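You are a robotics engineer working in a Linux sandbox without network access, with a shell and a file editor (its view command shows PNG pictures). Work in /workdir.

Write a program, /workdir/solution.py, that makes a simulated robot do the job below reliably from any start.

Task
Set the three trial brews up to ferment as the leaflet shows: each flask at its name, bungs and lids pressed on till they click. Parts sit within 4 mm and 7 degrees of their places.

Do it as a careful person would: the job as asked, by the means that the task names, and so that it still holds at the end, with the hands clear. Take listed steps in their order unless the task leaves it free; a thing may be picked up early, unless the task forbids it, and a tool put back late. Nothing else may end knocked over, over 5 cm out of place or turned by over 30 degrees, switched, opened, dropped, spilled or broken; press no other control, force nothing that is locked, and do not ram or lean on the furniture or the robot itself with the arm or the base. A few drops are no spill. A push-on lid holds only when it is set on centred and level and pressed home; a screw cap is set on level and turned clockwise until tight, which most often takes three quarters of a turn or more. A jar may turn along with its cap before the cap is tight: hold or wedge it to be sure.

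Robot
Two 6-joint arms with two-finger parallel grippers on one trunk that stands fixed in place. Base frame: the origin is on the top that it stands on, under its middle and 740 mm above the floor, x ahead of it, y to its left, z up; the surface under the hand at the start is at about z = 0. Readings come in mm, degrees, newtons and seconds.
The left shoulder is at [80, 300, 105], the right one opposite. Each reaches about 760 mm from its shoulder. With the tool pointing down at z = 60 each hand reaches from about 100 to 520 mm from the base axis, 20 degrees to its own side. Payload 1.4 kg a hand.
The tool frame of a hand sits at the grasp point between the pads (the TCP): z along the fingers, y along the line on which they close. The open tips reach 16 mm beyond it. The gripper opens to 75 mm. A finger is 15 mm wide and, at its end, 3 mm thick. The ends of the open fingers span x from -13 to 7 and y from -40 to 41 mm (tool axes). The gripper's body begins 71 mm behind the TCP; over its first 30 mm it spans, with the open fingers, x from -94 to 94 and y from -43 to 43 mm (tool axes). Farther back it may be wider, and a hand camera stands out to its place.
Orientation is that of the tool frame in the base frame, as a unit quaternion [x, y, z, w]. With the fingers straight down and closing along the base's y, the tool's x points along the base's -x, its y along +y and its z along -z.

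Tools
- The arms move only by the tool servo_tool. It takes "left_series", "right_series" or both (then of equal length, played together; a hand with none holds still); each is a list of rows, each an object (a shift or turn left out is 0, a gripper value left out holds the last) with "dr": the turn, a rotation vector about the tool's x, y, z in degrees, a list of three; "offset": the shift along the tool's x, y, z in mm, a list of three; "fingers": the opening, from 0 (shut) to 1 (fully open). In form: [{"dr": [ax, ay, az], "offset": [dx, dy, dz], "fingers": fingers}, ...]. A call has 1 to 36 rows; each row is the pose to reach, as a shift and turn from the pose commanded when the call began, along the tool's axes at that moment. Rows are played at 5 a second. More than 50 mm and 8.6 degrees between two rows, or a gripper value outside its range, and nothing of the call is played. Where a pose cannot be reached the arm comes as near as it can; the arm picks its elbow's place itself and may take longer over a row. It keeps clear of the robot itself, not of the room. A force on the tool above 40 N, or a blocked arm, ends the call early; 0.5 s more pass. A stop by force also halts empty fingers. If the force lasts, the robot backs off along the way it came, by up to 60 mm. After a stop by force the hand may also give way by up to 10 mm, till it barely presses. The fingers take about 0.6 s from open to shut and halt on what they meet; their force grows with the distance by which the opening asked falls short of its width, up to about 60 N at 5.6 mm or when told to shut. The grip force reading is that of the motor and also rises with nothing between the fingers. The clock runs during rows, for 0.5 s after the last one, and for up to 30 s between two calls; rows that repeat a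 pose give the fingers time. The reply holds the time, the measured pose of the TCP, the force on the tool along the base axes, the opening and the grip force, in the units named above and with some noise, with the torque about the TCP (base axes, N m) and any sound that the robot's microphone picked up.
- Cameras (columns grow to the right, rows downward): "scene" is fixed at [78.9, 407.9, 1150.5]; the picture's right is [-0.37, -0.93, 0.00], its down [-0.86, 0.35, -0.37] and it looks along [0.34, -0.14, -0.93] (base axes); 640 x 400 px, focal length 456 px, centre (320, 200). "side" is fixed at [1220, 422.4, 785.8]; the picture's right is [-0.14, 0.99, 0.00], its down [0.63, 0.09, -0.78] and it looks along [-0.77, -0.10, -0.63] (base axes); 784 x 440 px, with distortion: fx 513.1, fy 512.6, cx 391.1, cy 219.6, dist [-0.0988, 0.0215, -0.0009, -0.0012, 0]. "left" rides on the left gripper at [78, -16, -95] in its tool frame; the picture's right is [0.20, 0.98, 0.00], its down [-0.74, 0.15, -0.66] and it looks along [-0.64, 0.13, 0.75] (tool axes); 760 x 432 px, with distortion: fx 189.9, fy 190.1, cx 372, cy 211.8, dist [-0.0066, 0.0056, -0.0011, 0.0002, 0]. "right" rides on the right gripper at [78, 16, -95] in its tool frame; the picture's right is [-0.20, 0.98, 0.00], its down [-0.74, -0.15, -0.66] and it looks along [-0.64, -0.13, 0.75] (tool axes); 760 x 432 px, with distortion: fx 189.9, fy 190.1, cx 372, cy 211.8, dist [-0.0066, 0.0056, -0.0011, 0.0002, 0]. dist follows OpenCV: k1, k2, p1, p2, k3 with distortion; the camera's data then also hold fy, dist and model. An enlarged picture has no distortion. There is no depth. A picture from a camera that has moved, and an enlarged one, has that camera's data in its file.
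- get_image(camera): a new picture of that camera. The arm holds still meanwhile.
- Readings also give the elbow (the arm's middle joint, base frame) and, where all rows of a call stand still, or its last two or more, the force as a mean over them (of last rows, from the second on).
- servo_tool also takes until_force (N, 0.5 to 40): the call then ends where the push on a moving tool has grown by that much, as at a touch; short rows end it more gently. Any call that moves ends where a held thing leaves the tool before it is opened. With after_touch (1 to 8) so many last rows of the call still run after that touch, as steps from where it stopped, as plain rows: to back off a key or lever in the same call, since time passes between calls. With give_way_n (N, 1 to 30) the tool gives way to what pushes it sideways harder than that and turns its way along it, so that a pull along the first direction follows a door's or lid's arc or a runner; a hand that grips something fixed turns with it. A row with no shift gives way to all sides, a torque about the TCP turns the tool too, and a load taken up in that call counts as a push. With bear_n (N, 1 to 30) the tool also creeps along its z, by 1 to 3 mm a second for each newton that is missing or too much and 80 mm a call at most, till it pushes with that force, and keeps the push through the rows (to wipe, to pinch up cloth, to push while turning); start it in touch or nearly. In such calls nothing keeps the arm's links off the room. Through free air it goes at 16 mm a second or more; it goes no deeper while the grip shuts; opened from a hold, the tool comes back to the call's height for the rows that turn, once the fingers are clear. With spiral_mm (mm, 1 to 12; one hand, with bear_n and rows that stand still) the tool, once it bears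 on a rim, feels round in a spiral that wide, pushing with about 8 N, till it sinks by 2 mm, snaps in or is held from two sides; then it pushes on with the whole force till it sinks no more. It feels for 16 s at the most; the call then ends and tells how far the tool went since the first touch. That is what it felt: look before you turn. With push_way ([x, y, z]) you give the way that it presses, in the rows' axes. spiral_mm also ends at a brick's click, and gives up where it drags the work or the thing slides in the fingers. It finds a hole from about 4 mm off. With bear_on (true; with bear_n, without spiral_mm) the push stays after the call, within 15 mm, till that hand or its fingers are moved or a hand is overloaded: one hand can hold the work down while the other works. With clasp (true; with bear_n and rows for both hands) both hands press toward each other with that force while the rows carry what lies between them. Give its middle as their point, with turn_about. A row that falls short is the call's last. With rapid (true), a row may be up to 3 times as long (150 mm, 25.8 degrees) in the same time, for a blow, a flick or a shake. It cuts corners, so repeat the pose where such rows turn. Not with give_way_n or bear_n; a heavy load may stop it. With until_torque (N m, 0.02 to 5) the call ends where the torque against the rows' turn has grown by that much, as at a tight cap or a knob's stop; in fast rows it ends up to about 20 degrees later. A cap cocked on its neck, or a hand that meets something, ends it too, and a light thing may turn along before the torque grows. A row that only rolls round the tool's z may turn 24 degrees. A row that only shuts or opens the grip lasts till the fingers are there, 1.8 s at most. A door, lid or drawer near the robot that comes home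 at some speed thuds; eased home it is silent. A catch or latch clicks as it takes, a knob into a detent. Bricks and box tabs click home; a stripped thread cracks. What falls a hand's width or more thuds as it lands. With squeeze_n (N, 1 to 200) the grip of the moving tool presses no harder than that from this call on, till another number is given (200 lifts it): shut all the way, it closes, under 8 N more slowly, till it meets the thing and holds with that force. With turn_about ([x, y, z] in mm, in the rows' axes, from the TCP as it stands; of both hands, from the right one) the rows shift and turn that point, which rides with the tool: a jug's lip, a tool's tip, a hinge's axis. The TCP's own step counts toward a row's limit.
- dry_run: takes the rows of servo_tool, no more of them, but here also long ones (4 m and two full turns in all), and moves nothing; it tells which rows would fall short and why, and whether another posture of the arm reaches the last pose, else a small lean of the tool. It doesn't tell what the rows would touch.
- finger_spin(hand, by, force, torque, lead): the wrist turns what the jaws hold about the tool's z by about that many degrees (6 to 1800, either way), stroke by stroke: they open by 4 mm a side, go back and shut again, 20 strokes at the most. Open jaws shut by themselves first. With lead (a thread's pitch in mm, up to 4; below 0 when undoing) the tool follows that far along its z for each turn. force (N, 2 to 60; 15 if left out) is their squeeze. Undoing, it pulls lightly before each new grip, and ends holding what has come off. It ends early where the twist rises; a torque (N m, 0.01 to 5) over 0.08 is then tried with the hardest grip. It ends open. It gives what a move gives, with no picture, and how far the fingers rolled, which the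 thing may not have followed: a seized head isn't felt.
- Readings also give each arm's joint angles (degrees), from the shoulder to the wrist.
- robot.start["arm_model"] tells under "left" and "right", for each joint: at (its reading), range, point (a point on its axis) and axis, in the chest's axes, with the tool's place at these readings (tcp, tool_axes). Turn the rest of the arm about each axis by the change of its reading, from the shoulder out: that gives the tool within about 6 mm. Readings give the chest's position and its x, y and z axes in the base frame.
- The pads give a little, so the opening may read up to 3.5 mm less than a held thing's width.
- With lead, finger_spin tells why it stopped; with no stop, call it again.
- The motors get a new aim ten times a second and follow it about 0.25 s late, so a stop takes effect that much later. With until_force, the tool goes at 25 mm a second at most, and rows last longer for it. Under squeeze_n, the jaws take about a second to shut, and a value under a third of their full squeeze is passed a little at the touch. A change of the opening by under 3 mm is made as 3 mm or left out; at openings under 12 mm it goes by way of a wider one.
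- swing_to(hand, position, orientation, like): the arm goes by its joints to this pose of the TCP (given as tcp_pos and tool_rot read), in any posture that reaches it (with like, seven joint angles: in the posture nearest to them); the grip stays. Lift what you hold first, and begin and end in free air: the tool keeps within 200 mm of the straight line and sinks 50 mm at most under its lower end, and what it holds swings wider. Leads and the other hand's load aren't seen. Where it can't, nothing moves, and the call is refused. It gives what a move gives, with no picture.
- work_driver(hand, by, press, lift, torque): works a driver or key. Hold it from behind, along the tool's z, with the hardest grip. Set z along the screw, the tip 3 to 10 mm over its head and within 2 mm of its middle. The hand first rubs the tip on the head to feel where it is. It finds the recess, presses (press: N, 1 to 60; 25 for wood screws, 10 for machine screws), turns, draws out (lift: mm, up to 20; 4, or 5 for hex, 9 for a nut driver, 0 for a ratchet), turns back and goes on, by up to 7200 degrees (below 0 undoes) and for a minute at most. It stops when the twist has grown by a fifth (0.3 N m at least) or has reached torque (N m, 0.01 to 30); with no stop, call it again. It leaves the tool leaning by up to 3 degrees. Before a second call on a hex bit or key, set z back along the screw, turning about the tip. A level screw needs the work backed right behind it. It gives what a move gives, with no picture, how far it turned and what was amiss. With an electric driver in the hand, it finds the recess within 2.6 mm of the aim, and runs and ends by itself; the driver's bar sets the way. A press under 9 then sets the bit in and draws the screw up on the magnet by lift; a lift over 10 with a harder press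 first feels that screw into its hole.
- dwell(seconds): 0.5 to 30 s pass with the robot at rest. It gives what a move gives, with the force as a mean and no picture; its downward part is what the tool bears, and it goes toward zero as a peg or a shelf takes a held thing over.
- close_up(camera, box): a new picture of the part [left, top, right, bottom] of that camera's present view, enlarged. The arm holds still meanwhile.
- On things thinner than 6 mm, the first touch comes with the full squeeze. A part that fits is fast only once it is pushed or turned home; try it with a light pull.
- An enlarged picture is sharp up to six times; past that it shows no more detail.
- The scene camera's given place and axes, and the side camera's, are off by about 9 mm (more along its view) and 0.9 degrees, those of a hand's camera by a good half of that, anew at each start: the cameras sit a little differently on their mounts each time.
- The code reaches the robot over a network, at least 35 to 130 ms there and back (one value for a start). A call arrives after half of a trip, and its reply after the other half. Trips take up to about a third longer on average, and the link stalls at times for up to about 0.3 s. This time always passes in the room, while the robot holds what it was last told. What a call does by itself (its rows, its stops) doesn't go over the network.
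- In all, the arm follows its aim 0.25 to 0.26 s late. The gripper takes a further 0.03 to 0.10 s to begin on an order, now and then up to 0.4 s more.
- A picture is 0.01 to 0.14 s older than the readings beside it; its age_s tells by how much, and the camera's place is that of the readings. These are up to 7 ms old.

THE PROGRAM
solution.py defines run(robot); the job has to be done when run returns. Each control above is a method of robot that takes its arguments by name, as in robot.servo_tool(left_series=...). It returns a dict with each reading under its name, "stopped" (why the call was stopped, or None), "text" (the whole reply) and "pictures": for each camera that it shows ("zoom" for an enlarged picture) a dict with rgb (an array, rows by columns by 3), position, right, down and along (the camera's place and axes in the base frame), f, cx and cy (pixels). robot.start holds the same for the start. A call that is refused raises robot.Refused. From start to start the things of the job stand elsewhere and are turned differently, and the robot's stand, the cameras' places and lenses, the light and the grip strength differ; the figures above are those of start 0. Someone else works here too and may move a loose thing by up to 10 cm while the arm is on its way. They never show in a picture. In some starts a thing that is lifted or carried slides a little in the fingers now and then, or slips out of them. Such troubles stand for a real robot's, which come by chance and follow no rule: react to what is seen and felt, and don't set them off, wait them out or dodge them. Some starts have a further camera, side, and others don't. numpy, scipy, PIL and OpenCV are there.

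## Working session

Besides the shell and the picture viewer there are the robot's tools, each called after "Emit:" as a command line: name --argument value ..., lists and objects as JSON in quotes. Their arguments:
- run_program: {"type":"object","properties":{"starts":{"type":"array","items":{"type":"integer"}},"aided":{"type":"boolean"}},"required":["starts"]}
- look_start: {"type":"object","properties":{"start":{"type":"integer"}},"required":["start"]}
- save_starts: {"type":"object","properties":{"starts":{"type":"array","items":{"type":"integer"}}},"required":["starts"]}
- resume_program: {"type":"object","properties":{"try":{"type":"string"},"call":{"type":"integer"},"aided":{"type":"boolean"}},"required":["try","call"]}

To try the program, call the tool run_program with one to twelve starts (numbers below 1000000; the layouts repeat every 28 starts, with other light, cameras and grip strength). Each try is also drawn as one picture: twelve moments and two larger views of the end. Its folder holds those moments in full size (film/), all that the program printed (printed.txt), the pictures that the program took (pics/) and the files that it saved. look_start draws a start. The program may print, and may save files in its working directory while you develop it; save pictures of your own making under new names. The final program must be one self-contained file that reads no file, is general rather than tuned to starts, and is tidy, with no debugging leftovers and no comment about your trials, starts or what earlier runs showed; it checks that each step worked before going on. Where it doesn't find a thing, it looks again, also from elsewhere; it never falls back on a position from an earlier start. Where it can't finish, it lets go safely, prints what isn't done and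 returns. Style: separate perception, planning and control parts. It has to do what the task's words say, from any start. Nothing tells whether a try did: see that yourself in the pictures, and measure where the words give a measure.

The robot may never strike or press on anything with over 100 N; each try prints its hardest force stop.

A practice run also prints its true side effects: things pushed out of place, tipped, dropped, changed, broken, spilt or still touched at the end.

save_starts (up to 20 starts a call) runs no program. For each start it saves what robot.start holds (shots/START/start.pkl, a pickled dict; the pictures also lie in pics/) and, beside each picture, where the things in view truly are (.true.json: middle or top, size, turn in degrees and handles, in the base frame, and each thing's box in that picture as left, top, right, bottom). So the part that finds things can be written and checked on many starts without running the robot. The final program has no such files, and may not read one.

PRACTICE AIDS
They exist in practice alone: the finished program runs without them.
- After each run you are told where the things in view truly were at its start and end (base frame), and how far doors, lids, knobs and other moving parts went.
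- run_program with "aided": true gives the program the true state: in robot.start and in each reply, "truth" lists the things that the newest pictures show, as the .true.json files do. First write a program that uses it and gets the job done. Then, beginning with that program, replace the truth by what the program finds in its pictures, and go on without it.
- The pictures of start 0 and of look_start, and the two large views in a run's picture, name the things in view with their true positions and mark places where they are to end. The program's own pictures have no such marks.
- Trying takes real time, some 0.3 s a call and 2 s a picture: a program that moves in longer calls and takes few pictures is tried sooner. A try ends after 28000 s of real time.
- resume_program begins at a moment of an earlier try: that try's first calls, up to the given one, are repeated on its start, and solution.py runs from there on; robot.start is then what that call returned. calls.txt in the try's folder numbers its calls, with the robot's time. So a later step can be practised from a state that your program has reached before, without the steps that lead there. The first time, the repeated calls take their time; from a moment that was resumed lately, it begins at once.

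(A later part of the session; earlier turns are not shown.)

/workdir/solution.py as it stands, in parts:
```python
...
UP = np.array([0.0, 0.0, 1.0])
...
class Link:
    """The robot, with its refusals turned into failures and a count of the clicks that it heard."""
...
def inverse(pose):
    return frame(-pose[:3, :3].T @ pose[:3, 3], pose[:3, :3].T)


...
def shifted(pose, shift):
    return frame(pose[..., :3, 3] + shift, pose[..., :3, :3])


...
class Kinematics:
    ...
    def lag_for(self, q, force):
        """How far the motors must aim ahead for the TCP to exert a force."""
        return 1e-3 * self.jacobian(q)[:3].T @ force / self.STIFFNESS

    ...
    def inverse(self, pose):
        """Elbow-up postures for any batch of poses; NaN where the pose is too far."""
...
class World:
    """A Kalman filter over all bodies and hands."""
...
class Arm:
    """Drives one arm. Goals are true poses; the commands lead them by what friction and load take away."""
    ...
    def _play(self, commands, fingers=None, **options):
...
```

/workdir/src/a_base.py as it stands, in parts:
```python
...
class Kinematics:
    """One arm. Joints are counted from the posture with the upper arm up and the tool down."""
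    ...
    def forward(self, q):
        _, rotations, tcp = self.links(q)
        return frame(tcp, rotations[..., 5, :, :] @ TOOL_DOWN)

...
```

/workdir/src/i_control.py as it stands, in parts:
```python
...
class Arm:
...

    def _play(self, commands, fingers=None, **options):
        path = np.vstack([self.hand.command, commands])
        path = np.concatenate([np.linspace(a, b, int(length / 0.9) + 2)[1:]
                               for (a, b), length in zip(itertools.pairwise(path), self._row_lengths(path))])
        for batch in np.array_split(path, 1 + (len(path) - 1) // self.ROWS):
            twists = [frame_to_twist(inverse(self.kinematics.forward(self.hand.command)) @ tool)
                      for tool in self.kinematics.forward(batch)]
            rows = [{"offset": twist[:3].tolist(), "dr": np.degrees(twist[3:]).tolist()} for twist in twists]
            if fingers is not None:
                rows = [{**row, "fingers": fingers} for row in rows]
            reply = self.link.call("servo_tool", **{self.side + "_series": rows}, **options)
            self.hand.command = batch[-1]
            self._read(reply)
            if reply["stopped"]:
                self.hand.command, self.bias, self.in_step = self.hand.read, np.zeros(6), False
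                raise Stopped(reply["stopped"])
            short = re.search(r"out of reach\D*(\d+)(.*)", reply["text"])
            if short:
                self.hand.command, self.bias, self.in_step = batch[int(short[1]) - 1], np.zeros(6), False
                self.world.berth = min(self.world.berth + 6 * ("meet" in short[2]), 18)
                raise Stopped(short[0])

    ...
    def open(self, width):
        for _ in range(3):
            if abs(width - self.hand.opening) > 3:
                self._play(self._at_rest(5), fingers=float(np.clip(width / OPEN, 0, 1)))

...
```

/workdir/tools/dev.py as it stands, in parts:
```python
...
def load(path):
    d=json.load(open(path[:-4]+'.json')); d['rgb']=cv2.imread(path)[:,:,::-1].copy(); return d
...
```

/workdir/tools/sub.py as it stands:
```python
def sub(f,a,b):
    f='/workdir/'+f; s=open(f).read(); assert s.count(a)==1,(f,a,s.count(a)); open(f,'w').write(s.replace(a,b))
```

Emit:
resume_program --try "runs/045_start2" --call 112

```text
start 2: the program crashed; ended at 148 s after 6 calls; force stops 0; side effects: tb flask is still touched; picture: runs/046_start2/film.png
truly, at the start (base frame, mm): flask stand middle [392.0, 202.0, 12.0], turned -135.0 degrees; cider flask middle [569.0, 505.0, 78.0], turned -140.0 degrees; plum wine flask middle [618.0, 350.0, 78.0], turned -146.0 degrees; ginger beer flask middle [792.0, 460.0, 78.0], turned -136.0 degrees; catch jar middle [689.0, 287.0, 58.0], turned -168.0 degrees; airlock cup middle [447.0, 1.0, 52.0], turned -137.0 degrees; airlock float middle [146.0, 145.0, 15.0], turned -132.0 degrees; airlock cup middle [396.0, -47.0, 52.0], turned -137.0 degrees; airlock float middle [228.0, 41.0, 15.0], turned -167.0 degrees; blow-off tube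 middle [373.0, -132.0, 88.0], turned 133.0 degrees; bored bung middle [324.0, -2.0, 14.0], turned -121.0 degrees; bored bung middle [261.0, -31.0, 14.0], turned -108.0 degrees; bored bung middle [251.0, -125.0, 14.0], turned -136.0 degrees; airlock lid middle [134.0, -84.0, 6.0], turned -131.0 degrees; airlock lid middle [73.0, -142.0, 6.0], turned -157.0 degrees; airlock holder middle [392.0, -50.0, 35.0], turned -137.0 degrees
truly, at the end (base frame, mm): flask stand middle [392.0, 202.0, 12.0], turned -135.0 degrees; cider flask middle [569.0, 505.0, 78.0], turned -140.0 degrees; plum wine flask middle [618.0, 350.0, 78.0], turned -146.0 degrees; ginger beer flask middle [795.0, 461.0, 131.0], turned -136.0 degrees; catch jar middle [283.0, 89.0, 66.0], turned 90.0 degrees; airlock cup middle [447.0, 1.0, 52.0], turned -137.0 degrees; airlock float middle [146.0, 145.0, 15.0], turned -132.0 degrees; airlock cup middle [396.0, -47.0, 52.0], turned -137.0 degrees; airlock float middle [228.0, 41.0, 15.0], turned -167.0 degrees; blow-off tube middle [373.0, -132.0, 88.0], turned 133.0 degrees; bored bung middle [324.0, -2.0, 14.0], turned -121.0 degrees; bored bung middle [261.0, -31.0, 14.0], turned -108.0 degrees; bored bung middle [251.0, -125.0, 14.0], turned -136.0 degrees; airlock lid middle [134.0, -84.0, 6.0], turned -131.0 degrees; airlock lid middle [73.0, -142.0, 6.0], turned -157.0 degrees
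0. 0.]
c stopped in row 6 (left wanted lead [ 0.2 -3.8 -3.7 -8.3 -0.1  0.1]
    z 146.8 lead [0. 0. 0. 0. 0. 0.] [0. 0. 0.]
hold stopped in row 14 (lef wanted lead [ 0.  -3.8 -3.9 -8.   0.   0.1]
    z 146.5 lead [0. 0. 0. 0. 0. 0.] [0. 0. 0.]
slow stopped in row 14 (lef wanted lead [ 0.  -3.5 -5.5 -9.   0.1  0.1]
    z 147.1 lead [0. 0. 0. 0. 0. 0.] [0. 0. 0.]
more z 201.8 lead [ 0.  -2.2 -6.3 -3.7  0.  -0. ] [-97.4   0.6  -0.5]
  r = _umath_linalg.det(a, signature=signature)
Traceback (most recent call last):
  File "solution.py", line 2655, in run
    go('a',0,3,3); go('b',0,5.6,3); go('c',30,5.6,6); go('hold',30,5.6,14); go('slow',45,5.6,14); go('more',45,7,14); go('fast',90,7,4); go('down',45,5.6,14); go('down',0,5.6,14)
                                                                                                                      ~~^^^^^^^^^^^^^^^
  File "solution.py", line 2653, in go
    try: A._play(np.linspace(h.command,c,rows+1)[1:]); show(tag)
         ~~~~~~~^^^^^^^^^^^^^^^^^^^^^^^^^^^^^^^^^^^^^
  File "solution.py", line 2075, in _play
    for (a, b), length in zip(itertools.pairwise(path), self._row_lengths(path))])
                                                        ~~~~~~~~~~~~~~~~~^^^^^^
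  File "solution.py", line 2069, in _row_lengths
    turns = Rotation.from_matrix(tools[:-1, :3, :3].transpose(0, 2, 1) @ tools[1:, :3, :3]).magnitude()
            ~~~~~~~~~~~~~~~~~~~~^^^^^^^^^^^^^^^^^^^^^^^^^^^^^^^^^^^^^^^^^^^^^^^^^^^^^^^^^^^
  File "scipy/spatial/transform/_rotation.pyx", line 1159, in scipy.spatial.transform._rotation.Rotation.from_matrix
numpy.linalg.LinAlgError: SVD did not converge
```

```bash
cd /workdir; head -12 runs/046_start2/printed.txt | cut -c1-150
```

```text
a z 147.3 lead [-0.  -1.5 -0.9 -4.   0.  -0. ] [-44.5   0.3   1.6]
b stopped in row 3 (left wanted lead [ 0.  -2.9 -2.  -7.8  0.  -0. ]
    z 145.3 lead [0. 0. 0. 0. 0. 0.] [0. 0. 0.]
c stopped in row 6 (left wanted lead [ 0.2 -3.8 -3.7 -8.3 -0.1  0.1]
    z 146.8 lead [0. 0. 0. 0. 0. 0.] [0. 0. 0.]
hold stopped in row 14 (lef wanted lead [ 0.  -3.8 -3.9 -8.   0.   0.1]
    z 146.5 lead [0. 0. 0. 0. 0. 0.] [0. 0. 0.]
slow stopped in row 14 (lef wanted lead [ 0.  -3.5 -5.5 -9.   0.1  0.1]
    z 147.1 lead [0. 0. 0. 0. 0. 0.] [0. 0. 0.]
more z 201.8 lead [ 0.  -2.2 -6.3 -3.7  0.  -0. ] [-97.4   0.6  -0.5]
numpy/linalg/_linalg.py:2431: RuntimeWarning: invalid v
  r = _umath_linalg.det(a, signature=signature)
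```

```bash
cd /workdir; cat > /tmp/a.py <<'E'
exec(open('tools/dev.py').read())
np.set_printoptions(precision=1)
K=Kinematics('left'); R=[]
for f in glob.glob('runs/04[45]*/moves.pkl')+glob.glob('runs/03[18]*/moves.pkl'):
  for m in pickle.load(open(f,'rb')):
    if m['side']!='left': continue
    T=K.forward(np.array([m['before'],m['cmds'][0],m['read'],m['cmds'][-1]]))
    d=lambda a,b:(np.linalg.norm((T[a]-T[b])[:3,3]), np.degrees(Rotation.from_matrix(T[a][:3,:3].T@T[b][:3,:3]).magnitude()))
    R.append((m['by'][:6],m['n'],f[5:15],d(0,1),d(2,3),d(0,2),d(1,3),np.degrees(m['cmds'][-1]-m['read']),m['push'][2]))
def show(L):
  for r in L: print(r[0],r[1],r[2],'lead',np.array(r[3]),'->',np.array(r[4]),'moved',np.array(r[5]),'cmd',np.array(r[6]),r[7][1:4],round(r[8],1))
B=[r for r in R if r[0]=='bear']
show(sorted(B,key=lambda r:-abs(r[7][3]))[:3]); print(); show(sorted(B,key=lambda r:-r[4][0])[:2]); print()
show(sorted([r for r in R if r[5][0]<8 and r[4][0]>70],key=lambda r:-r[6][0])[:4]); print()
show(sorted([r for r in R if r[8]>0],key=lambda r:-r[4][0])[:9]); print()
show(sorted([r for r in R if r[8]>0 and r[5][0]<12],key=lambda r:-r[4][0])[:5])
E
python3 /tmp/a.py
```

```text
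bear 336 031_start0 lead [169.8  42.3] -> [182.   45.9] moved [0.9 0.2] cmd [13.4  3.8] [ 9.7  9.6 26.2] -36.0
bear 338 031_start0 lead [182.4  45.9] -> [181.9  45.9] moved [0.5 0.1] cmd [0.7 0.2] [ 9.7  9.6 26.1] -36.0
bear 334 031_start0 lead [157.2  38.7] -> [169.9  42.4] moved [1.2 0.2] cmd [14.   3.9] [ 8.8  8.7 24.4] -32.7

bear 336 031_start0 lead [169.8  42.3] -> [182.   45.9] moved [0.9 0.2] cmd [13.4  3.8] [ 9.7  9.6 26.2] -36.0
bear 338 031_start0 lead [182.4  45.9] -> [181.9  45.9] moved [0.5 0.1] cmd [0.7 0.2] [ 9.7  9.6 26.1] -36.0

bear 324 031_start0 lead [72.2 16.7] -> [100.4  23.6] moved [2.4 0.4] cmd [34.2  8.1] [ 4.5  4.7 13.5] -16.8
bear 412 045_start6 lead [85.6 20.7] -> [112.2  27.9] moved [6.3 0.8] cmd [31.4  8. ] [ 6.   6.4 15.6] -26.6
bear 172 045_start6 lead [47.9  9.9] -> [73.7 14.7] moved [4.3 2.8] cmd [29.8  7.3] [ 1.7  2.6 10.3] -8.0
bear 326 031_start0 lead [100.6  23.6] -> [124.9  29.9] moved [4.4 0.7] cmd [29.2  7.3] [ 6.2  5.9 17.2] -22.4

follow 231 045_start6 lead [0.6 0.1] -> [105.1  13.9] moved [24.   0.4] cmd [128.7  13.5] [-3.9 -4.  -6. ] 5.6
follow 233 045_start6 lead [104.6  13.9] -> [92.2 12.9] moved [9.8 0.4] cmd [4.7 1.2] [-3.  -3.5 -6.4] 5.6
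follow 113 045_start2 lead [0.7 0.2] -> [88.7 12.8] moved [25.9  1.1] cmd [114.7  11.9] [-2.6 -2.9 -7.4] 5.6
follow 200 045_start6 lead [77.7 11.7] -> [78.5 12.3] moved [33.2 10. ] cmd [31.8 10.5] [-2.8 -1.1 -8.4] 5.6
follow 112 045_start6 lead [76.1 11.5] -> [74.9 12.5] moved [23.9  9. ] cmd [22.5 10. ] [-2.  -2.  -8.6] 5.6
follow 189 045_start8 lead [66.  10.3] -> [73.6 11. ] moved [16.6  0.6] cmd [24.9  1.2] [-2.3 -3.2 -5.4] 5.6
come_i 205 045_start6 lead [69.3 11.6] -> [71.1 11.7] moved [2.9 0.6] cmd [3.5 0.5] [-2.1 -1.4 -8.3] 5.6
come_i 207 045_start6 lead [71.2 11.7] -> [69.2 11.8] moved [3.4 0.7] cmd [1.5 0.3] [-1.8 -1.4 -8.5] 5.6
come_i 203 045_start6 lead [79.  12.3] -> [69.  11.6] moved [23.   0.4] cmd [34.1  1.3] [-1.8 -1.6 -8.2] 5.6

follow 233 045_start6 lead [104.6  13.9] -> [92.2 12.9] moved [9.8 0.4] cmd [4.7 1.2] [-3.  -3.5 -6.4] 5.6
come_i 205 045_start6 lead [69.3 11.6] -> [71.1 11.7] moved [2.9 0.6] cmd [3.5 0.5] [-2.1 -1.4 -8.3] 5.6
come_i 207 045_start6 lead [71.2 11.7] -> [69.2 11.8] moved [3.4 0.7] cmd [1.5 0.3] [-1.8 -1.4 -8.5] 5.6
follow 209 045_start6 lead [70.6 11.9] -> [68.1 11.7] moved [7.6 0.4] cmd [12.   0.5] [-1.7 -1.3 -8.7] 5.6
come_i 118 045_start6 lead [64.6 11.1] -> [65.6 11.4] moved [2.5 0.3] cmd [2.5 0.4] [-1.7 -1.7 -7.7] 5.6
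```

```bash
cd /workdir; cat > tools/x20.py <<'E'
def run(robot):
    np.set_printoptions(precision=1, suppress=True, linewidth=200)
    link=Link(robot); W=World(); A=Arm(link,W,'left'); K=A.kinematics; h=A.hand; h.errors[:]=0
    q0=h.read.copy(); P=K.forward(q0); out=open('log.txt','w')
    def go(tag,dz,force,rows,rep):
        q=K.inverse(shifted(P,dz*UP)); c=q+K.lag_for(q,force*UP); z=lambda q:K.forward(q)[2,3].round(1); z0,c0=z(h.read),z(h.command)
        try: A._play(np.vstack([np.linspace(h.command,c,rows+1)[1:]]+[c]*rep)); r='ok'
        except Stopped as e: r=str(e)[8:17]
        print(tag,dz,force,rows,rep,r,'z',z0,z(h.read),'cmd',c0,z(c),np.degrees(c-h.read)[1:4],file=out)
    go('a',0,3,3,1); go('b',0,5.6,3,1); go('c',0,0,3,1); go('d',0,5.6,4,1); go('e',0,0,3,1)
    for f in (2,4,5,5.6): go('f',0,f,3,0)
    go('g',0,0,3,1)
    for f in (2,4,5,6,7): go('h',0,f,3,1)
    for dz in (20,30,34,38): go('i',dz,7,3,1)
    for dz in (42,46,36,30): go('j',dz,7,3,0)
    go('k',0,0,12,1)
E
cat src/[a-y]_*.py tools/x20.py > solution.py
```

```text
(no output)
```

Emit:
resume_program --try "runs/045_start2" --call 112

```text
start 2: the program ran to its end; ended at 174 s after 24 calls; force stops 0; side effects: tb flask is still touched; picture: runs/047_start2/film.png
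truly, at the start (base frame, mm): flask stand middle [392.0, 202.0, 12.0], turned -135.0 degrees; cider flask middle [569.0, 505.0, 78.0], turned -140.0 degrees; plum wine flask middle [618.0, 350.0, 78.0], turned -146.0 degrees; ginger beer flask middle [792.0, 460.0, 78.0], turned -136.0 degrees; catch jar middle [689.0, 287.0, 58.0], turned -168.0 degrees; airlock cup middle [447.0, 1.0, 52.0], turned -137.0 degrees; airlock float middle [146.0, 145.0, 15.0], turned -132.0 degrees; airlock cup middle [396.0, -47.0, 52.0], turned -137.0 degrees; airlock float middle [228.0, 41.0, 15.0], turned -167.0 degrees; blow-off tube middle [373.0, -132.0, 88.0], turned 133.0 degrees; bored bung middle [324.0, -2.0, 14.0], turned -121.0 degrees; bored bung middle [261.0, -31.0, 14.0], turned -108.0 degrees; bored bung middle [251.0, -125.0, 14.0], turned -136.0 degrees; airlock lid middle [134.0, -84.0, 6.0], turned -131.0 degrees; airlock lid middle [73.0, -142.0, 6.0], turned -157.0 degrees; airlock holder middle [392.0, -50.0, 35.0], turned -137.0 degrees
truly, at the end (base frame, mm): flask stand middle [392.0, 202.0, 12.0], turned -135.0 degrees; cider flask middle [569.0, 505.0, 78.0], turned -140.0 degrees; plum wine flask middle [618.0, 350.0, 78.0], turned -146.0 degrees; ginger beer flask middle [791.0, 460.0, 78.0], turned -136.0 degrees; catch jar middle [283.0, 89.0, 66.0], turned 90.0 degrees; airlock cup middle [447.0, 1.0, 52.0], turned -137.0 degrees; airlock float middle [146.0, 145.0, 15.0], turned -132.0 degrees; airlock cup middle [396.0, -47.0, 52.0], turned -137.0 degrees; airlock float middle [228.0, 41.0, 15.0], turned -167.0 degrees; blow-off tube middle [373.0, -132.0, 88.0], turned 133.0 degrees; bored bung middle [324.0, -2.0, 14.0], turned -121.0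 degrees; bored bung middle [261.0, -31.0, 14.0], turned -108.0 degrees; bored bung middle [251.0, -125.0, 14.0], turned -136.0 degrees; airlock lid middle [134.0, -84.0, 6.0], turned -131.0 degrees; airlock lid middle [73.0, -142.0, 6.0], turned -157.0 degrees
```

```bash
cd /workdir; cat runs/047_start2/log.txt
```

```text
a 0 3 3 1 ok z 145.2 146.9 cmd 145.2 191.7 [-1.6 -0.9 -4. ]
b 0 5.6 3 1 in row 4  z 146.9 145.0 cmd 191.7 232.2 [-3.  -1.9 -7.7]
c 0 0 3 1 ok z 145.0 145.0 cmd 145.0 145.2 [-0.1  0.1 -0. ]
d 0 5.6 4 1 in row 5  z 145.0 145.1 cmd 145.2 232.2 [-3.  -2.  -7.5]
e 0 0 3 1 ok z 145.1 145.0 cmd 145.1 145.2 [-0.  -0.   0.2]
f 0 2 3 0 ok z 145.0 147.3 cmd 145.2 176.2 [-0.9 -0.8 -2.5]
f 0 4 3 0 ok z 147.3 148.0 cmd 176.2 207.3 [-2.  -1.4 -5.1]
f 0 5 3 0 ok z 148.0 149.2 cmd 207.3 222.8 [-2.4 -1.8 -6.4]
f 0 5.6 3 0 in row 3  z 149.2 145.4 cmd 222.8 232.2 [-2.9 -2.  -7.6]
g 0 0 3 1 ok z 145.4 145.4 cmd 145.4 145.2 [ 0.  -0.   0.1]
h 0 2 3 1 ok z 145.4 146.8 cmd 145.2 176.2 [-1.  -0.7 -2.5]
h 0 4 3 1 ok z 146.8 148.0 cmd 176.2 207.3 [-2.  -1.5 -5. ]
h 0 5 3 1 in row 4  z 148.0 145.3 cmd 207.3 222.8 [-2.6 -1.9 -6.7]
h 0 6 3 1 in row 4  z 145.3 145.3 cmd 145.3 238.4 [-3.1 -2.2 -8.1]
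h 0 7 3 1 in row 4  z 145.3 145.4 cmd 145.3 253.9 [-3.6 -2.7 -9.5]
i 20 7 3 1 in row 4  z 145.4 145.7 cmd 145.4 273.9 [-4.3 -4.7 -7.8]
i 30 7 3 1 in row 7  z 145.7 146.3 cmd 145.7 283.9 [-3.8 -6.  -8.8]
i 34 7 3 1 in row 7  z 146.3 146.9 cmd 146.3 287.9 [-3.2 -7.1 -9.3]
i 38 7 3 1 in row 7  z 146.9 152.8 cmd 146.9 291.8 [-1.8 -9.5 -8.2]
j 42 7 3 0 in row 6  z 152.8 180.7 cmd 152.8 295.8 [  0.4 -11.7  -4.5]
j 46 7 3 0 in row 3  z 180.7 178.7 cmd 180.7 299.8 [ -0.7 -10.6  -5.1]
j 36 7 3 0 in row 3  z 178.7 153.5 cmd 178.7 289.9 [-2.3 -9.4 -6.4]
j 30 7 3 0 ok z 153.5 243.2 cmd 153.5 283.9 [ 1.9 -8.9  3.1]
k 0 0 12 1 ok z 243.2 146.2 cmd 283.9 145.2 [-0.3  0.4  0.3]
```

```bash
cd /workdir; cat > tools/x20.py <<'E'
def run(robot):
    np.set_printoptions(precision=1, suppress=True, linewidth=200)
    link=Link(robot); W=World(); A=Arm(link,W,'left'); K=A.kinematics; h=A.hand; h.errors[:]=0
    q0=h.read.copy(); P=K.forward(q0); out=open('log.txt','w')
    def go(tag,dz,force,rows,rep,**o):
        q=K.inverse(shifted(P,dz*UP)); c=q+K.lag_for(q,force*UP); z=lambda q:K.forward(q)[2,3].round(1); z0,c0=z(h.read),z(h.command); t=link.robot.dwell(seconds=.5)['time_s'] if 0 else 0
        try: A._play(np.vstack([np.linspace(h.command,c,rows+1)[1:]]+[c]*rep),**o); r='ok'
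        except Stopped as e: r=str(e)[8:50]
        print(tag,dz,force,rows,rep,o,r,'z',z0,z(h.read),'cmd',c0,z(c),np.degrees(c-h.read)[1:4],file=out); return r=='ok'
    def reset(): go('-',0,0,4,1)
    go('rapid',0,5.6,4,0,rapid=True); reset()
    go('until',0,5.6,4,0,until_force=40); reset()
    go('pre',0,4.5,4,0); go('small',0,5.1,1,0); go('small',0,5.6,1,0); reset()
    go('lift',30,6.3,9,0) and go('still',30,6.3,3,0) and go('still',30,6.3,10,0) and go('-3',27,6.3,3,0) and go('+3',30,6.3,3,0) and go('+3',33,6.3,3,0) and go('+6',39,6.3,3,0) and go('+6',45,6.3,3,0)
E
cat src/[a-y]_*.py tools/x20.py > solution.py
```

```text
(no output)
```

Emit:
resume_program --try "runs/045_start2" --call 112

```text
start 2: the program ran to its end; ended at 150 s after 9 calls; force stops 0; side effects: tb flask is still touched; picture: runs/048_start2/film.png
truly, at the start (base frame, mm): flask stand middle [392.0, 202.0, 12.0], turned -135.0 degrees; cider flask middle [569.0, 505.0, 78.0], turned -140.0 degrees; plum wine flask middle [618.0, 350.0, 78.0], turned -146.0 degrees; ginger beer flask middle [792.0, 460.0, 78.0], turned -136.0 degrees; catch jar middle [689.0, 287.0, 58.0], turned -168.0 degrees; airlock cup middle [447.0, 1.0, 52.0], turned -137.0 degrees; airlock float middle [146.0, 145.0, 15.0], turned -132.0 degrees; airlock cup middle [396.0, -47.0, 52.0], turned -137.0 degrees; airlock float middle [228.0, 41.0, 15.0], turned -167.0 degrees; blow-off tube middle [373.0, -132.0, 88.0], turned 133.0 degrees; bored bung middle [324.0, -2.0, 14.0], turned -121.0 degrees; bored bung middle [261.0, -31.0, 14.0], turned -108.0 degrees; bored bung middle [251.0, -125.0, 14.0], turned -136.0 degrees; airlock lid middle [134.0, -84.0, 6.0], turned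 -131.0 degrees; airlock lid middle [73.0, -142.0, 6.0], turned -157.0 degrees; airlock holder middle [392.0, -50.0, 35.0], turned -137.0 degrees
truly, at the end (base frame, mm): flask stand middle [392.0, 202.0, 12.0], turned -135.0 degrees; cider flask middle [569.0, 505.0, 78.0], turned -140.0 degrees; plum wine flask middle [618.0, 350.0, 78.0], turned -146.0 degrees; ginger beer flask middle [785.0, 458.0, 79.0], turned -136.0 degrees; catch jar middle [283.0, 89.0, 66.0], turned 90.0 degrees; airlock cup middle [447.0, 1.0, 52.0], turned -137.0 degrees; airlock float middle [146.0, 145.0, 15.0], turned -132.0 degrees; airlock cup middle [396.0, -47.0, 52.0], turned -137.0 degrees; airlock float middle [228.0, 41.0, 15.0], turned -167.0 degrees; blow-off tube middle [373.0, -132.0, 88.0], turned 133.0 degrees; bored bung middle [324.0, -2.0, 14.0], turned -121.0 degrees; bored bung middle [261.0, -31.0, 14.0], turned -108.0 degrees; bored bung middle [251.0, -125.0, 14.0], turned -136.0 degrees; airlock lid middle [134.0, -84.0, 6.0], turned -131.0 degrees; airlock lid middle [73.0, -142.0, 6.0], turned -157.0 degrees
```

```bash
cd /workdir; cat runs/048_start2/log.txt; cut -c1-60 runs/048_start2/calls.txt | tail -14 | tr '\n' ';'
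```

```text
rapid 0 5.6 4 0 {'rapid': True} ok z 145.2 148.1 cmd 145.2 232.2 [-2.9 -1.9 -7.3]
- 0 0 4 1 {} ok z 148.1 144.9 cmd 232.2 145.2 [-0.1 -0.   0.2]
until 0 5.6 4 0 {'until_force': 40} in row 4 (left hand): the arm was blocked; z 144.9 145.1 cmd 145.2 232.2 [-2.9 -2.  -7.6]
- 0 0 4 1 {} ok z 145.1 145.0 cmd 145.1 145.2 [-0.  -0.   0.1]
pre 0 4.5 4 0 {} ok z 145.0 148.9 cmd 145.2 215.1 [-2.2 -1.7 -5.7]
small 0 5.1 1 0 {} in row 1 (left hand): the arm was blocked; z 148.9 145.3 cmd 215.1 224.4 [-2.7 -1.9 -6.8]
small 0 5.6 1 0 {} in row 2 (left hand): the arm was blocked; z 145.3 145.3 cmd 145.3 232.2 [-2.9 -2.1 -7.4]
- 0 0 4 1 {} ok z 145.3 145.4 cmd 145.3 145.2 [-0.  -0.1  0.3]
lift 30 6.3 9 0 {} in row 9 (left hand): the arm was blocked; z 145.4 146.7 cmd 145.2 273.0 [ -4.2  -3.4 -10.4]
108 126.2 s close_up;109 128.5 s servo_tool;110 128.6 s close_up;111 131.4 s servo_tool;112 131.5 s close_up;113 133.1 s servo_tool;114 134.6 s servo_tool;115 139.2 s servo_tool;116 140.8 s servo_tool;117 142.2 s servo_tool;118 143.5 s servo_tool;119 145.0 s servo_tool;120 146.6 s servo_tool;121 149.5 s servo_tool;
```

```bash
cd /workdir; python3 - <<'E'
exec(open('tools/sub.py').read())
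sub('src/i_control.py','''{self.side + "_series": rows}, **options)''','''{self.side + "_series": rows}, rapid=bool(self.push.any()), **options)''')
sub('src/i_control.py','''    def _play(self, commands, fingers=None, **options):
''','''    def _play(self, commands, fingers=None, **options):
        """Under a load the arm trails its command far, which the robot allows only in rows called rapid."""
''')
E
L=runs/045_start6/log.txt; grep -n "place \|FAIL\|float seen" $L | cut -c1-90 | tail -22; cut -c1-120 $L | grep -v "round\|miss" | sed -n '/place bung:gi/,/checkpoint/p' | tail -22
```

```text
312:[263 t304] place cider:ci
361:[307 t352] place bung:gi bung:pl bung:ci
425:[367 t434] place bung:pl bung:ci
480:[417 t492] place bung:ci
529:[460 t549] place cup:pl cup:ci
582:[509 t609] place cup:ci
628:[550 t660] place float:pl float:ci
665:  FAIL put the float doesn't sit as it should
667:[584 t704] place float:pl float:ci
708: float seen True
710:[622 t755] place float:ci
717:  FAIL take the float isn't where it was
723:[629 t762] place float:ci
730:  FAIL take the float isn't where it was
736:[635 t766] place float:ci
743:  FAIL take the float isn't where it was
749:[641 t770] place float:ci
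756:  FAIL take the float isn't where it was
762:[647 t774] place float:ci
769:  FAIL take the float isn't where it was
775:[653 t779] place float:ci
782:  FAIL take the float isn't where it was
   [343] bear -8.4 [336.2 169.3 184.5] F [0.9, -1.7, 3.5]
   [344] left ginger 52/55, bung 83/83 off [-5.1 -0.   3.2] tilt [ 2.2 -0.5] w 35.5
  [344 t399] _fasten L on ginger 
   [345] bear -11.2 [341.4 165.8 182.4] F [1.0, -0.9, 10.7]
   [346] left ginger 53/52, bung 85/85 off [-0.7 -0.7  0.3] tilt [ 0.7 -0.2] w 35.5
   [347] bear 0.0 [339.7 164.2 181.8] F [-0.9, 0.6, -1.0]
   [349] left ginger 60/60, bung 75/75 off [-0.1  0.8  2.1] tilt [ 0.1 -0.1] w 35.5
   [351] bear -11.2 [338.9 164.7 181.8] F [0.5, 0.0, 9.8]
   [352] left ginger 55/56, bung 72/72 off [-0.9  0.   0.5] tilt [ 0.4 -0.5] w 35.5
   [353] bear 0.0 [338.7 163.  181.4] F [-0.3, 0.9, -1.6]
   [355] left ginger 53/53, bung 88/89 off [-1.1 -0.6  1.5] tilt [ 0.1 -0.3] w 35.5
   [357] left ginger 59/59, bung 90/90 off [-0.8  0.6  3.1] tilt [ 0.3 -0.1] w 35.4
   [359] bear -11.2 [342.  170.8 181.5] F [1.1, 0.2, 9.2]
   [360] left ginger 56/56, bung 85/85 off [-1.1  0.5  0.4] tilt [0.6 0.1] w 35.4
   [361] bear 0.0 [341.6 168.9 181.9] F [1.7, -1.8, 0.4]
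   !! 362 ['heard: snap']
   [363] left ginger 57/58, bung 82/82 off [-2.2  1.9  0.5] tilt [ 0.6 -0.5] w 35.4
  [363 t428] _let_go L on ginger h-66/p35
   [364] bear 0.0 [344.9 173.2 182.1] F [1.0, -0.8, 0.5]
  [367] left ginger 56/56, bung 92/92 off [-1.7  1.2  0.4] tilt [ 0.7 -1.7]
  true [('flask', [350, 169, 86], 159), (' bung', [349, 171, 161], -95)]
== checkpoint 367 placed 5 real 519 wait 480
```

```bash
cd /workdir; L=runs/045_start6/log.txt; sed -n '648,666p;710,722p' $L | cut -c1-125 | grep -v "round\|miss"; L=runs/045_start8/log.txt; echo; cut -c1-125 $L | grep -v "round" | sed -n '/put L on cup/h;/\[66[0-9]\]/,/\[68[0-9]\]/p' | head -30; grep true $L | tail -3 | cut -c1-200
```

```text
  [572] left cup 76/76, float 87/89 off [-1.   0.4 68.3] tilt [-0.1 -0.1] w 19.6
  [574] left cup 77/77, float 82/83 off [-0.9  1.1 63.4] tilt [-0.1 -0.1] w 19.6
  [576] left cup 77/77, float 87/88 off [-0.3  1.3 54.6] tilt [ 0.3 -0.1] w 19.6
  [576 t694] _lower L on cup h-4/p40
   [578] left cup 81/82, float 78/82 off [-1.1 -1.1 45.1] tilt [ 0.2 -0.1] w 19.6
   [580] left cup 78/78, float -/59 off [ 0.9 -1.4 37.9] tilt [-5.6  0.9] w 19.6
  [580 t698] _let_go L on cup h-4/p40
   [581] bear 0.0 [409.7 243.8 254. ] F [-0.4, -0.3, -0.6]
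  [584] left cup 80/80 at [0.5 0.3 6. ] tilt 0.2
  true [('stand', [388, 223, 12], -129), ('flask', [416, 250, 86], 180), ('k cup', [416, 250, 195], -59), ('float', [419, 249
  FAIL put the float doesn't sit as it should
[584 t704] recover the float doesn't sit as it should
[622 t755] place float:ci
 chose ('float', 'cider') 0.28 [417.2 244.5]
 [622 t755] park R 1.22
 [622 t755] take L float h-32/p40
  FAIL take the float isn't where it was
[627 t762] recover the float isn't where it was
 [627 t762] find float
  [629] fit stand [385. 217.] (0.17, 198)
  [629] fit stand [385. 217.] (0.69, 199)
  again scene stand True [385.8 219. ]

   [660] glide miss [ 3.3 -1.4  5.8] z 258.0
   [661] left cup 67/67, lid 80/80 off [3.3 0.1 5.8] tilt [-0.7  0. ] w 41.1
   [662] bear -6.3 [453.2 280.5 257.3] F [-2.0, 0.6, 2.7]
   [663] left cup 74/75, lid 81/80 off [2.9 0.7 5.7] tilt [ 0.1 -0.2] w 41.1
   [664] bear -8.4 [453.2 280.1 256.2] F [-1.6, -0.1, 5.3]
   [665] left cup 74/76, lid 58/78 off [2.8 1.5 5.1] tilt [-3.   0.3] w 41.1
   [666] bear -9.5 [450.7 277.9 251.2] F [-3.7, 0.1, 5.3]
   [667] left cup 70/71, lid 39/77 off [1.  0.5 0.1] tilt [-4.4 -0.1] w 41.1
  [667 t767] _fasten L on cup 
   [668] bear -8.4 [453.8 279.2 251.3] F [-3.6, 1.0, 3.6]
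   [669] left cup 68/67, lid 79/79 off [ 2.2  0.7 -0.5] tilt [-0.2  0.4] w 41.1
   [670] bear -14.7 [454.  278.5 250.8] F [-0.7, 0.1, 12.0]
   [671] left cup 72/69, lid 81/81 off [ 2.7  0.7 -0.9] tilt [0.2 0.4] w 41.1
   !! 672 ['heard: snap']
   [672] bear -19.9 [454.4 279.4 251.1] F [-3.4, -0.2, 15.0]
   [673] left cup 70/70, lid 80/79 off [ 2.1  0.6 -1.5] tilt [0.3 0.3] w 41.1
  [673 t772] _let_go L on cup h-1/p35
   [674] bear 0.0 [454.4 278.4 250.8] F [1.7, -0.4, 2.4]
   FAIL glide the arm can't reach there
   FAIL glide the arm can't reach there
  true [('flask', [458, 266, 86], -164), ('k cup', [458, 266, 195], -34), ('float', [458, 266, 203], -149), (' bung', [458, 2
[675 t775] recover the arm can't reach there
[675 t775] place lid:pl lid:ci
 chose ('lid', 'plum') 0.71 [457.3 279.5]
 [675 t775] park R 1.22
 [675 t775] take L lid h-7/p35
  [680] left lid 86/85 at [ 1.5  1.  74.4] tilt 0.3
 true [('flask', [458, 266, 86], -164), ('k cup', [456, 267, 236], -34), ('float', [456, 267, 244], -149), (' bung', [458, 266, 161], -74), ('k lid', [457, 267, 276], -92)]
 true [('flask', [458, 266, 86], -164), ('k cup', [458, 266, 241], -34), ('float', [458, 266, 249], -149), (' bung', [458, 266, 161], -74), ('k lid', [459, 267, 281], -92)]
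 true [('flask', [458, 266, 86], -164), ('k cup', [456, 267, 233], -34), ('float', [456, 267, 241], -149), (' bung', [458, 266, 161], -74), ('k lid', [457, 267, 273], -92)]
```

```bash
cd /workdir; grep "fit " runs/045_start1/log.txt | awk '{print $1,$3,$4,$5,$6,$7,$8}' | tr -d '[]' | cut -c1-50 | awk '!s[$1 $2]++' | tr '\n' ';' | cut -c1-1500; ls runs/045_start1/pics | grep scene.png | tr '\n' ' '; python3 -c "
import cv2,glob,numpy as np
f=sorted(glob.glob('runs/045_start1/pics/*scene.png')); cv2.imwrite('/tmp/m.png',np.hstack([cv2.imread(f[-2]),cv2.imread(f[-3])]))"
```

```text
18 stand 228. 327. (0.12, 178) ;19 holder  271. -398. (0.21, 111);20 holder 432. 95. (0.59, 27) ;21 bung 140. 47. (0.86, 95) ;22 bung 263. 32. (0.86, 101) ;23 bung 342. 69. (0.79, 90) ;24 lid  132. -106. (0.8, 79);25 lid 118. -48. (0.82, 78) ;26 float 194. 55. (0.89, 70) ;27 float  86. 114. (0.7, 67);28 water 266. 609. (0.85, 121) ;29 leaflet 624. 420. (0.76, 90) ;30 cider 315. 720. (0.73, 199) ;30 plum 315. 720. (0.75, 199) ;30 ginger 315. 720. (0.73, 199) ;31 cider  288. -360. (0.07, 228);31 plum  288. -360. (0.07, 229);31 ginger  288. -360. (0.07, 228);32 cider  189. -382. (0.06, 215);32 plum  189. -382. (0.06, 219);32 ginger  189. -382. (0.07, 213);33 cider  235. -359. (0.08, 224);33 plum  235. -359. (0.07, 230);33 ginger  235. -359. (0.07, 224);34 cider  345. -363. (0.06, 170);34 plum  345. -363. (0.07, 171);34 ginger  345. -363. (0.07, 171);35 cider 131. 620. (0.72, 180) ;35 plum 131. 620. (0.71, 181) ;35 ginger 131. 620. (0.72, 181) ;36 cup 444. 5. (0.16, 102) ;37 cup 451. 75. (0.85, 74) ;38 tube 458. 150. None  ;42 cider  219. -404. (0.1, 160);42 plum  219. -404. (0.09, 159);42 ginger  219. -404. (0.09, 165);43 cider  567. -369. (0.09, 232);43 plum  567. -369. (0.07, 233);43 ginger  567.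 -369. (0.08, 232);44 cider  288. -368. (0.06, 56);44 plum  288. -368. (0.04, 56);44 ginger  288. -368. (0.03, 57);45 cider  155. -407. (0.1, 175);45 plum  155. -407. (0.09, 172);45 ginger  155. -407. (0.08, 180);46 cup 444. 5. (0.15, 103) ;47 tube 458. 150. (0.08, 134) ;52 cider  563.
000_scene.png 001_scene.png 005_scene.png 019_scene.png 045_scene.png 056_scene.png 067_scene.png 079_scene.png 
```

View /tmp/m.png

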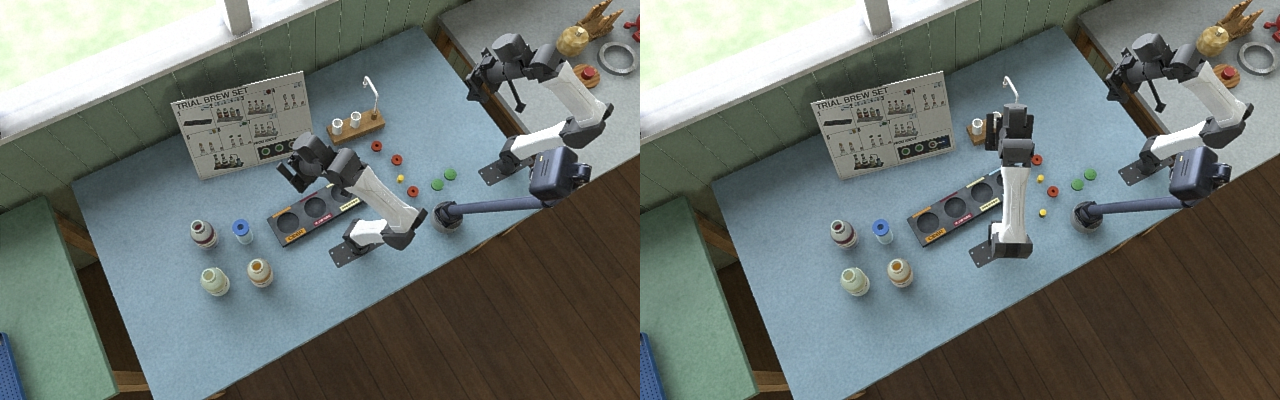

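```bash
cd /workdir && ls -la src tools | head -80 && wc -l src/*
```

```text
src:
total 160
drwxr-xr-x  2 agent agent  4096 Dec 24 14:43 .
drwxr-xr-x 10 agent agent  4096 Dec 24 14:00 ..
-rw-r--r--  1 agent agent  8761 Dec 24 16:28 a_base.py
-rw-r--r--  1 agent agent 19797 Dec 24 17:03 b_shapes.py
-rw-r--r--  1 agent agent 10725 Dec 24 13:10 c_edges.py
-rw-r--r--  1 agent agent  9571 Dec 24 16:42 d_world.py
-rw-r--r--  1 agent agent 12913 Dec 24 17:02 e_eyes.py
-rw-r--r--  1 agent agent 13845 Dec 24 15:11 f_find.py
-rw-r--r--  1 agent agent 11681 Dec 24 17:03 g_plan.py
-rw-r--r--  1 agent agent 13517 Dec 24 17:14 h_grips.py
-rw-r--r--  1 agent agent  9114 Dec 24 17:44 i_control.py
-rw-r--r--  1 agent agent 13434 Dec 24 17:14 j_handle.py
-rw-r--r--  1 agent agent  8046 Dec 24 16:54 k_task.py

tools:
total 296
drwxr-xr-x  2 agent agent 4096 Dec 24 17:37 .
drwxr-xr-x 10 agent agent 4096 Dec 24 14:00 ..
-rwxr-xr-x  1 agent agent  294 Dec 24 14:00 build.sh
-rw-r--r--  1 agent agent  941 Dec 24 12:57 cam.py
-rw-r--r--  1 agent agent 8400 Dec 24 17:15 debug.py
-rw-r--r--  1 agent agent 2913 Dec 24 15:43 dev.py
-rw-r--r--  1 agent agent 1427 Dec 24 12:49 e1.py
-rw-r--r--  1 agent agent 2426 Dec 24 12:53 e2.py
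-rw-r--r--  1 agent agent 2779 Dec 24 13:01 e3.py
-rw-r--r--  1 agent agent 1444 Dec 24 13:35 e4.py
-rw-r--r--  1 agent agent 2921 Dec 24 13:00 fitarm.py
-rw-r--r--  1 agent agent 3991 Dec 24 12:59 fitstand.py
-rw-r--r--  1 agent agent 2734 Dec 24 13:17 geo.py
-rw-r--r--  1 agent agent 1272 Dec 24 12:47 k0.py
-rw-r--r--  1 agent agent 2034 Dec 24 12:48 kin.py
-rw-r--r--  1 agent agent 2652 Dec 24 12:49 lab.py
-rw-r--r--  1 agent agent  500 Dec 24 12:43 mont.py
-rw-r--r--  1 agent agent  128 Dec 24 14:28 sub.py
-rw-r--r--  1 agent agent  738 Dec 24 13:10 t1.py
-rw-r--r--  1 agent agent 2052 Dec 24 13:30 t10.py
-rw-r--r--  1 agent agent 3164 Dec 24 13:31 t11.py
-rw-r--r--  1 agent agent 2588 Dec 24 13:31 t12.py
-rw-r--r--  1 agent agent 1398 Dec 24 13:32 t13.py
-rw-r--r--  1 agent agent  370 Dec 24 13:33 t14.py
-rw-r--r--  1 agent agent 1438 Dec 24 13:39 t15.py
-rw-r--r--  1 agent agent  804 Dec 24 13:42 t16.py
-rw-r--r--  1 agent agent  492 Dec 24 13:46 t17.py
-rw-r--r--  1 agent agent 1672 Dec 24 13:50 t18.py
-rw-r--r--  1 agent agent  678 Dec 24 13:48 t19.py
-rw-r--r--  1 agent agent 1650 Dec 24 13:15 t2.py
-rw-r--r--  1 agent agent 1359 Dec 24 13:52 t20.py
-rw-r--r--  1 agent agent  644 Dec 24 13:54 t21.py
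-rw-r--r--  1 agent agent 2260 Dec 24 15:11 t22.py
-rw-r--r--  1 agent agent 1340 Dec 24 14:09 t23.py
-rw-r--r--  1 agent agent 1242 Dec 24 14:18 t24.py
-rw-r--r--  1 agent agent 1485 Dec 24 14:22 t25.py
-rw-r--r--  1 agent agent  974 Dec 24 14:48 t26.py
-rw-r--r--  1 agent agent 1369 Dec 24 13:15 t3.py
-rw-r--r--  1 agent agent  676 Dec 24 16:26 t30.py
-rw-r--r--  1 agent agent 1420 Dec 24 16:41 t31.py
-rw-r--r--  1 agent agent 1356 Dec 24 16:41 t32.py
-rw-r--r--  1 agent agent 1865 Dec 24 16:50 t33.py
-rw-r--r--  1 agent agent 1085 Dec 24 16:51 t34.py
-rw-r--r--  1 agent agent 1316 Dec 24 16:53 t35.py
-rw-r--r--  1 agent agent 1148 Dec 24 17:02 t36.py
-rw-r--r--  1 agent agent  439 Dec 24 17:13 t37.py
-rw-r--r--  1 agent agent 2829 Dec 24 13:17 t4.py
-rw-r--r--  1 agent agent 1658 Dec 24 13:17 t5.py
-rw-r--r--  1 agent agent 1069 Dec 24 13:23 t6.py
-rw-r--r--  1 agent agent 2031 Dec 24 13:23 t7.py
-rw-r--r--  1 agent agent  832 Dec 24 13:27 t8.py
-rw-r--r--  1 agent agent 1450 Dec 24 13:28 t9.py
-rw-r--r--  1 agent agent  419 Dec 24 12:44 truth.py
-rw-r--r--  1 agent agent  922 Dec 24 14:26 x1.py
-rw-r--r--  1 agent agent  379 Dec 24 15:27 x10.py
-rw-r--r--  1 agent agent  331 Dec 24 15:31 x11.py
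-rw-r--r--  1 agent agent  480 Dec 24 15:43 x12.py
-rw-r--r--  1 agent agent 1430 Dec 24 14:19 x2.py
-rw-r--r--  1 agent agent 1135 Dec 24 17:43 x20.py
-rw-r--r--  1 agent agent  825 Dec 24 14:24 x3.py
-rw-r--r--  1 agent agent 1529 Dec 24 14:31 x4.py
-rw-r--r--  1 agent agent 1078 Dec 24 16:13 x40.py
   226 src/a_base.py
   395 src/b_shapes.py
   197 src/c_edges.py
   225 src/d_world.py
   237 src/e_eyes.py
   235 src/f_find.py
   212 src/g_plan.py
   281 src/h_grips.py
   162 src/i_control.py
   283 src/j_handle.py
   192 src/k_task.py
  2645 total
```

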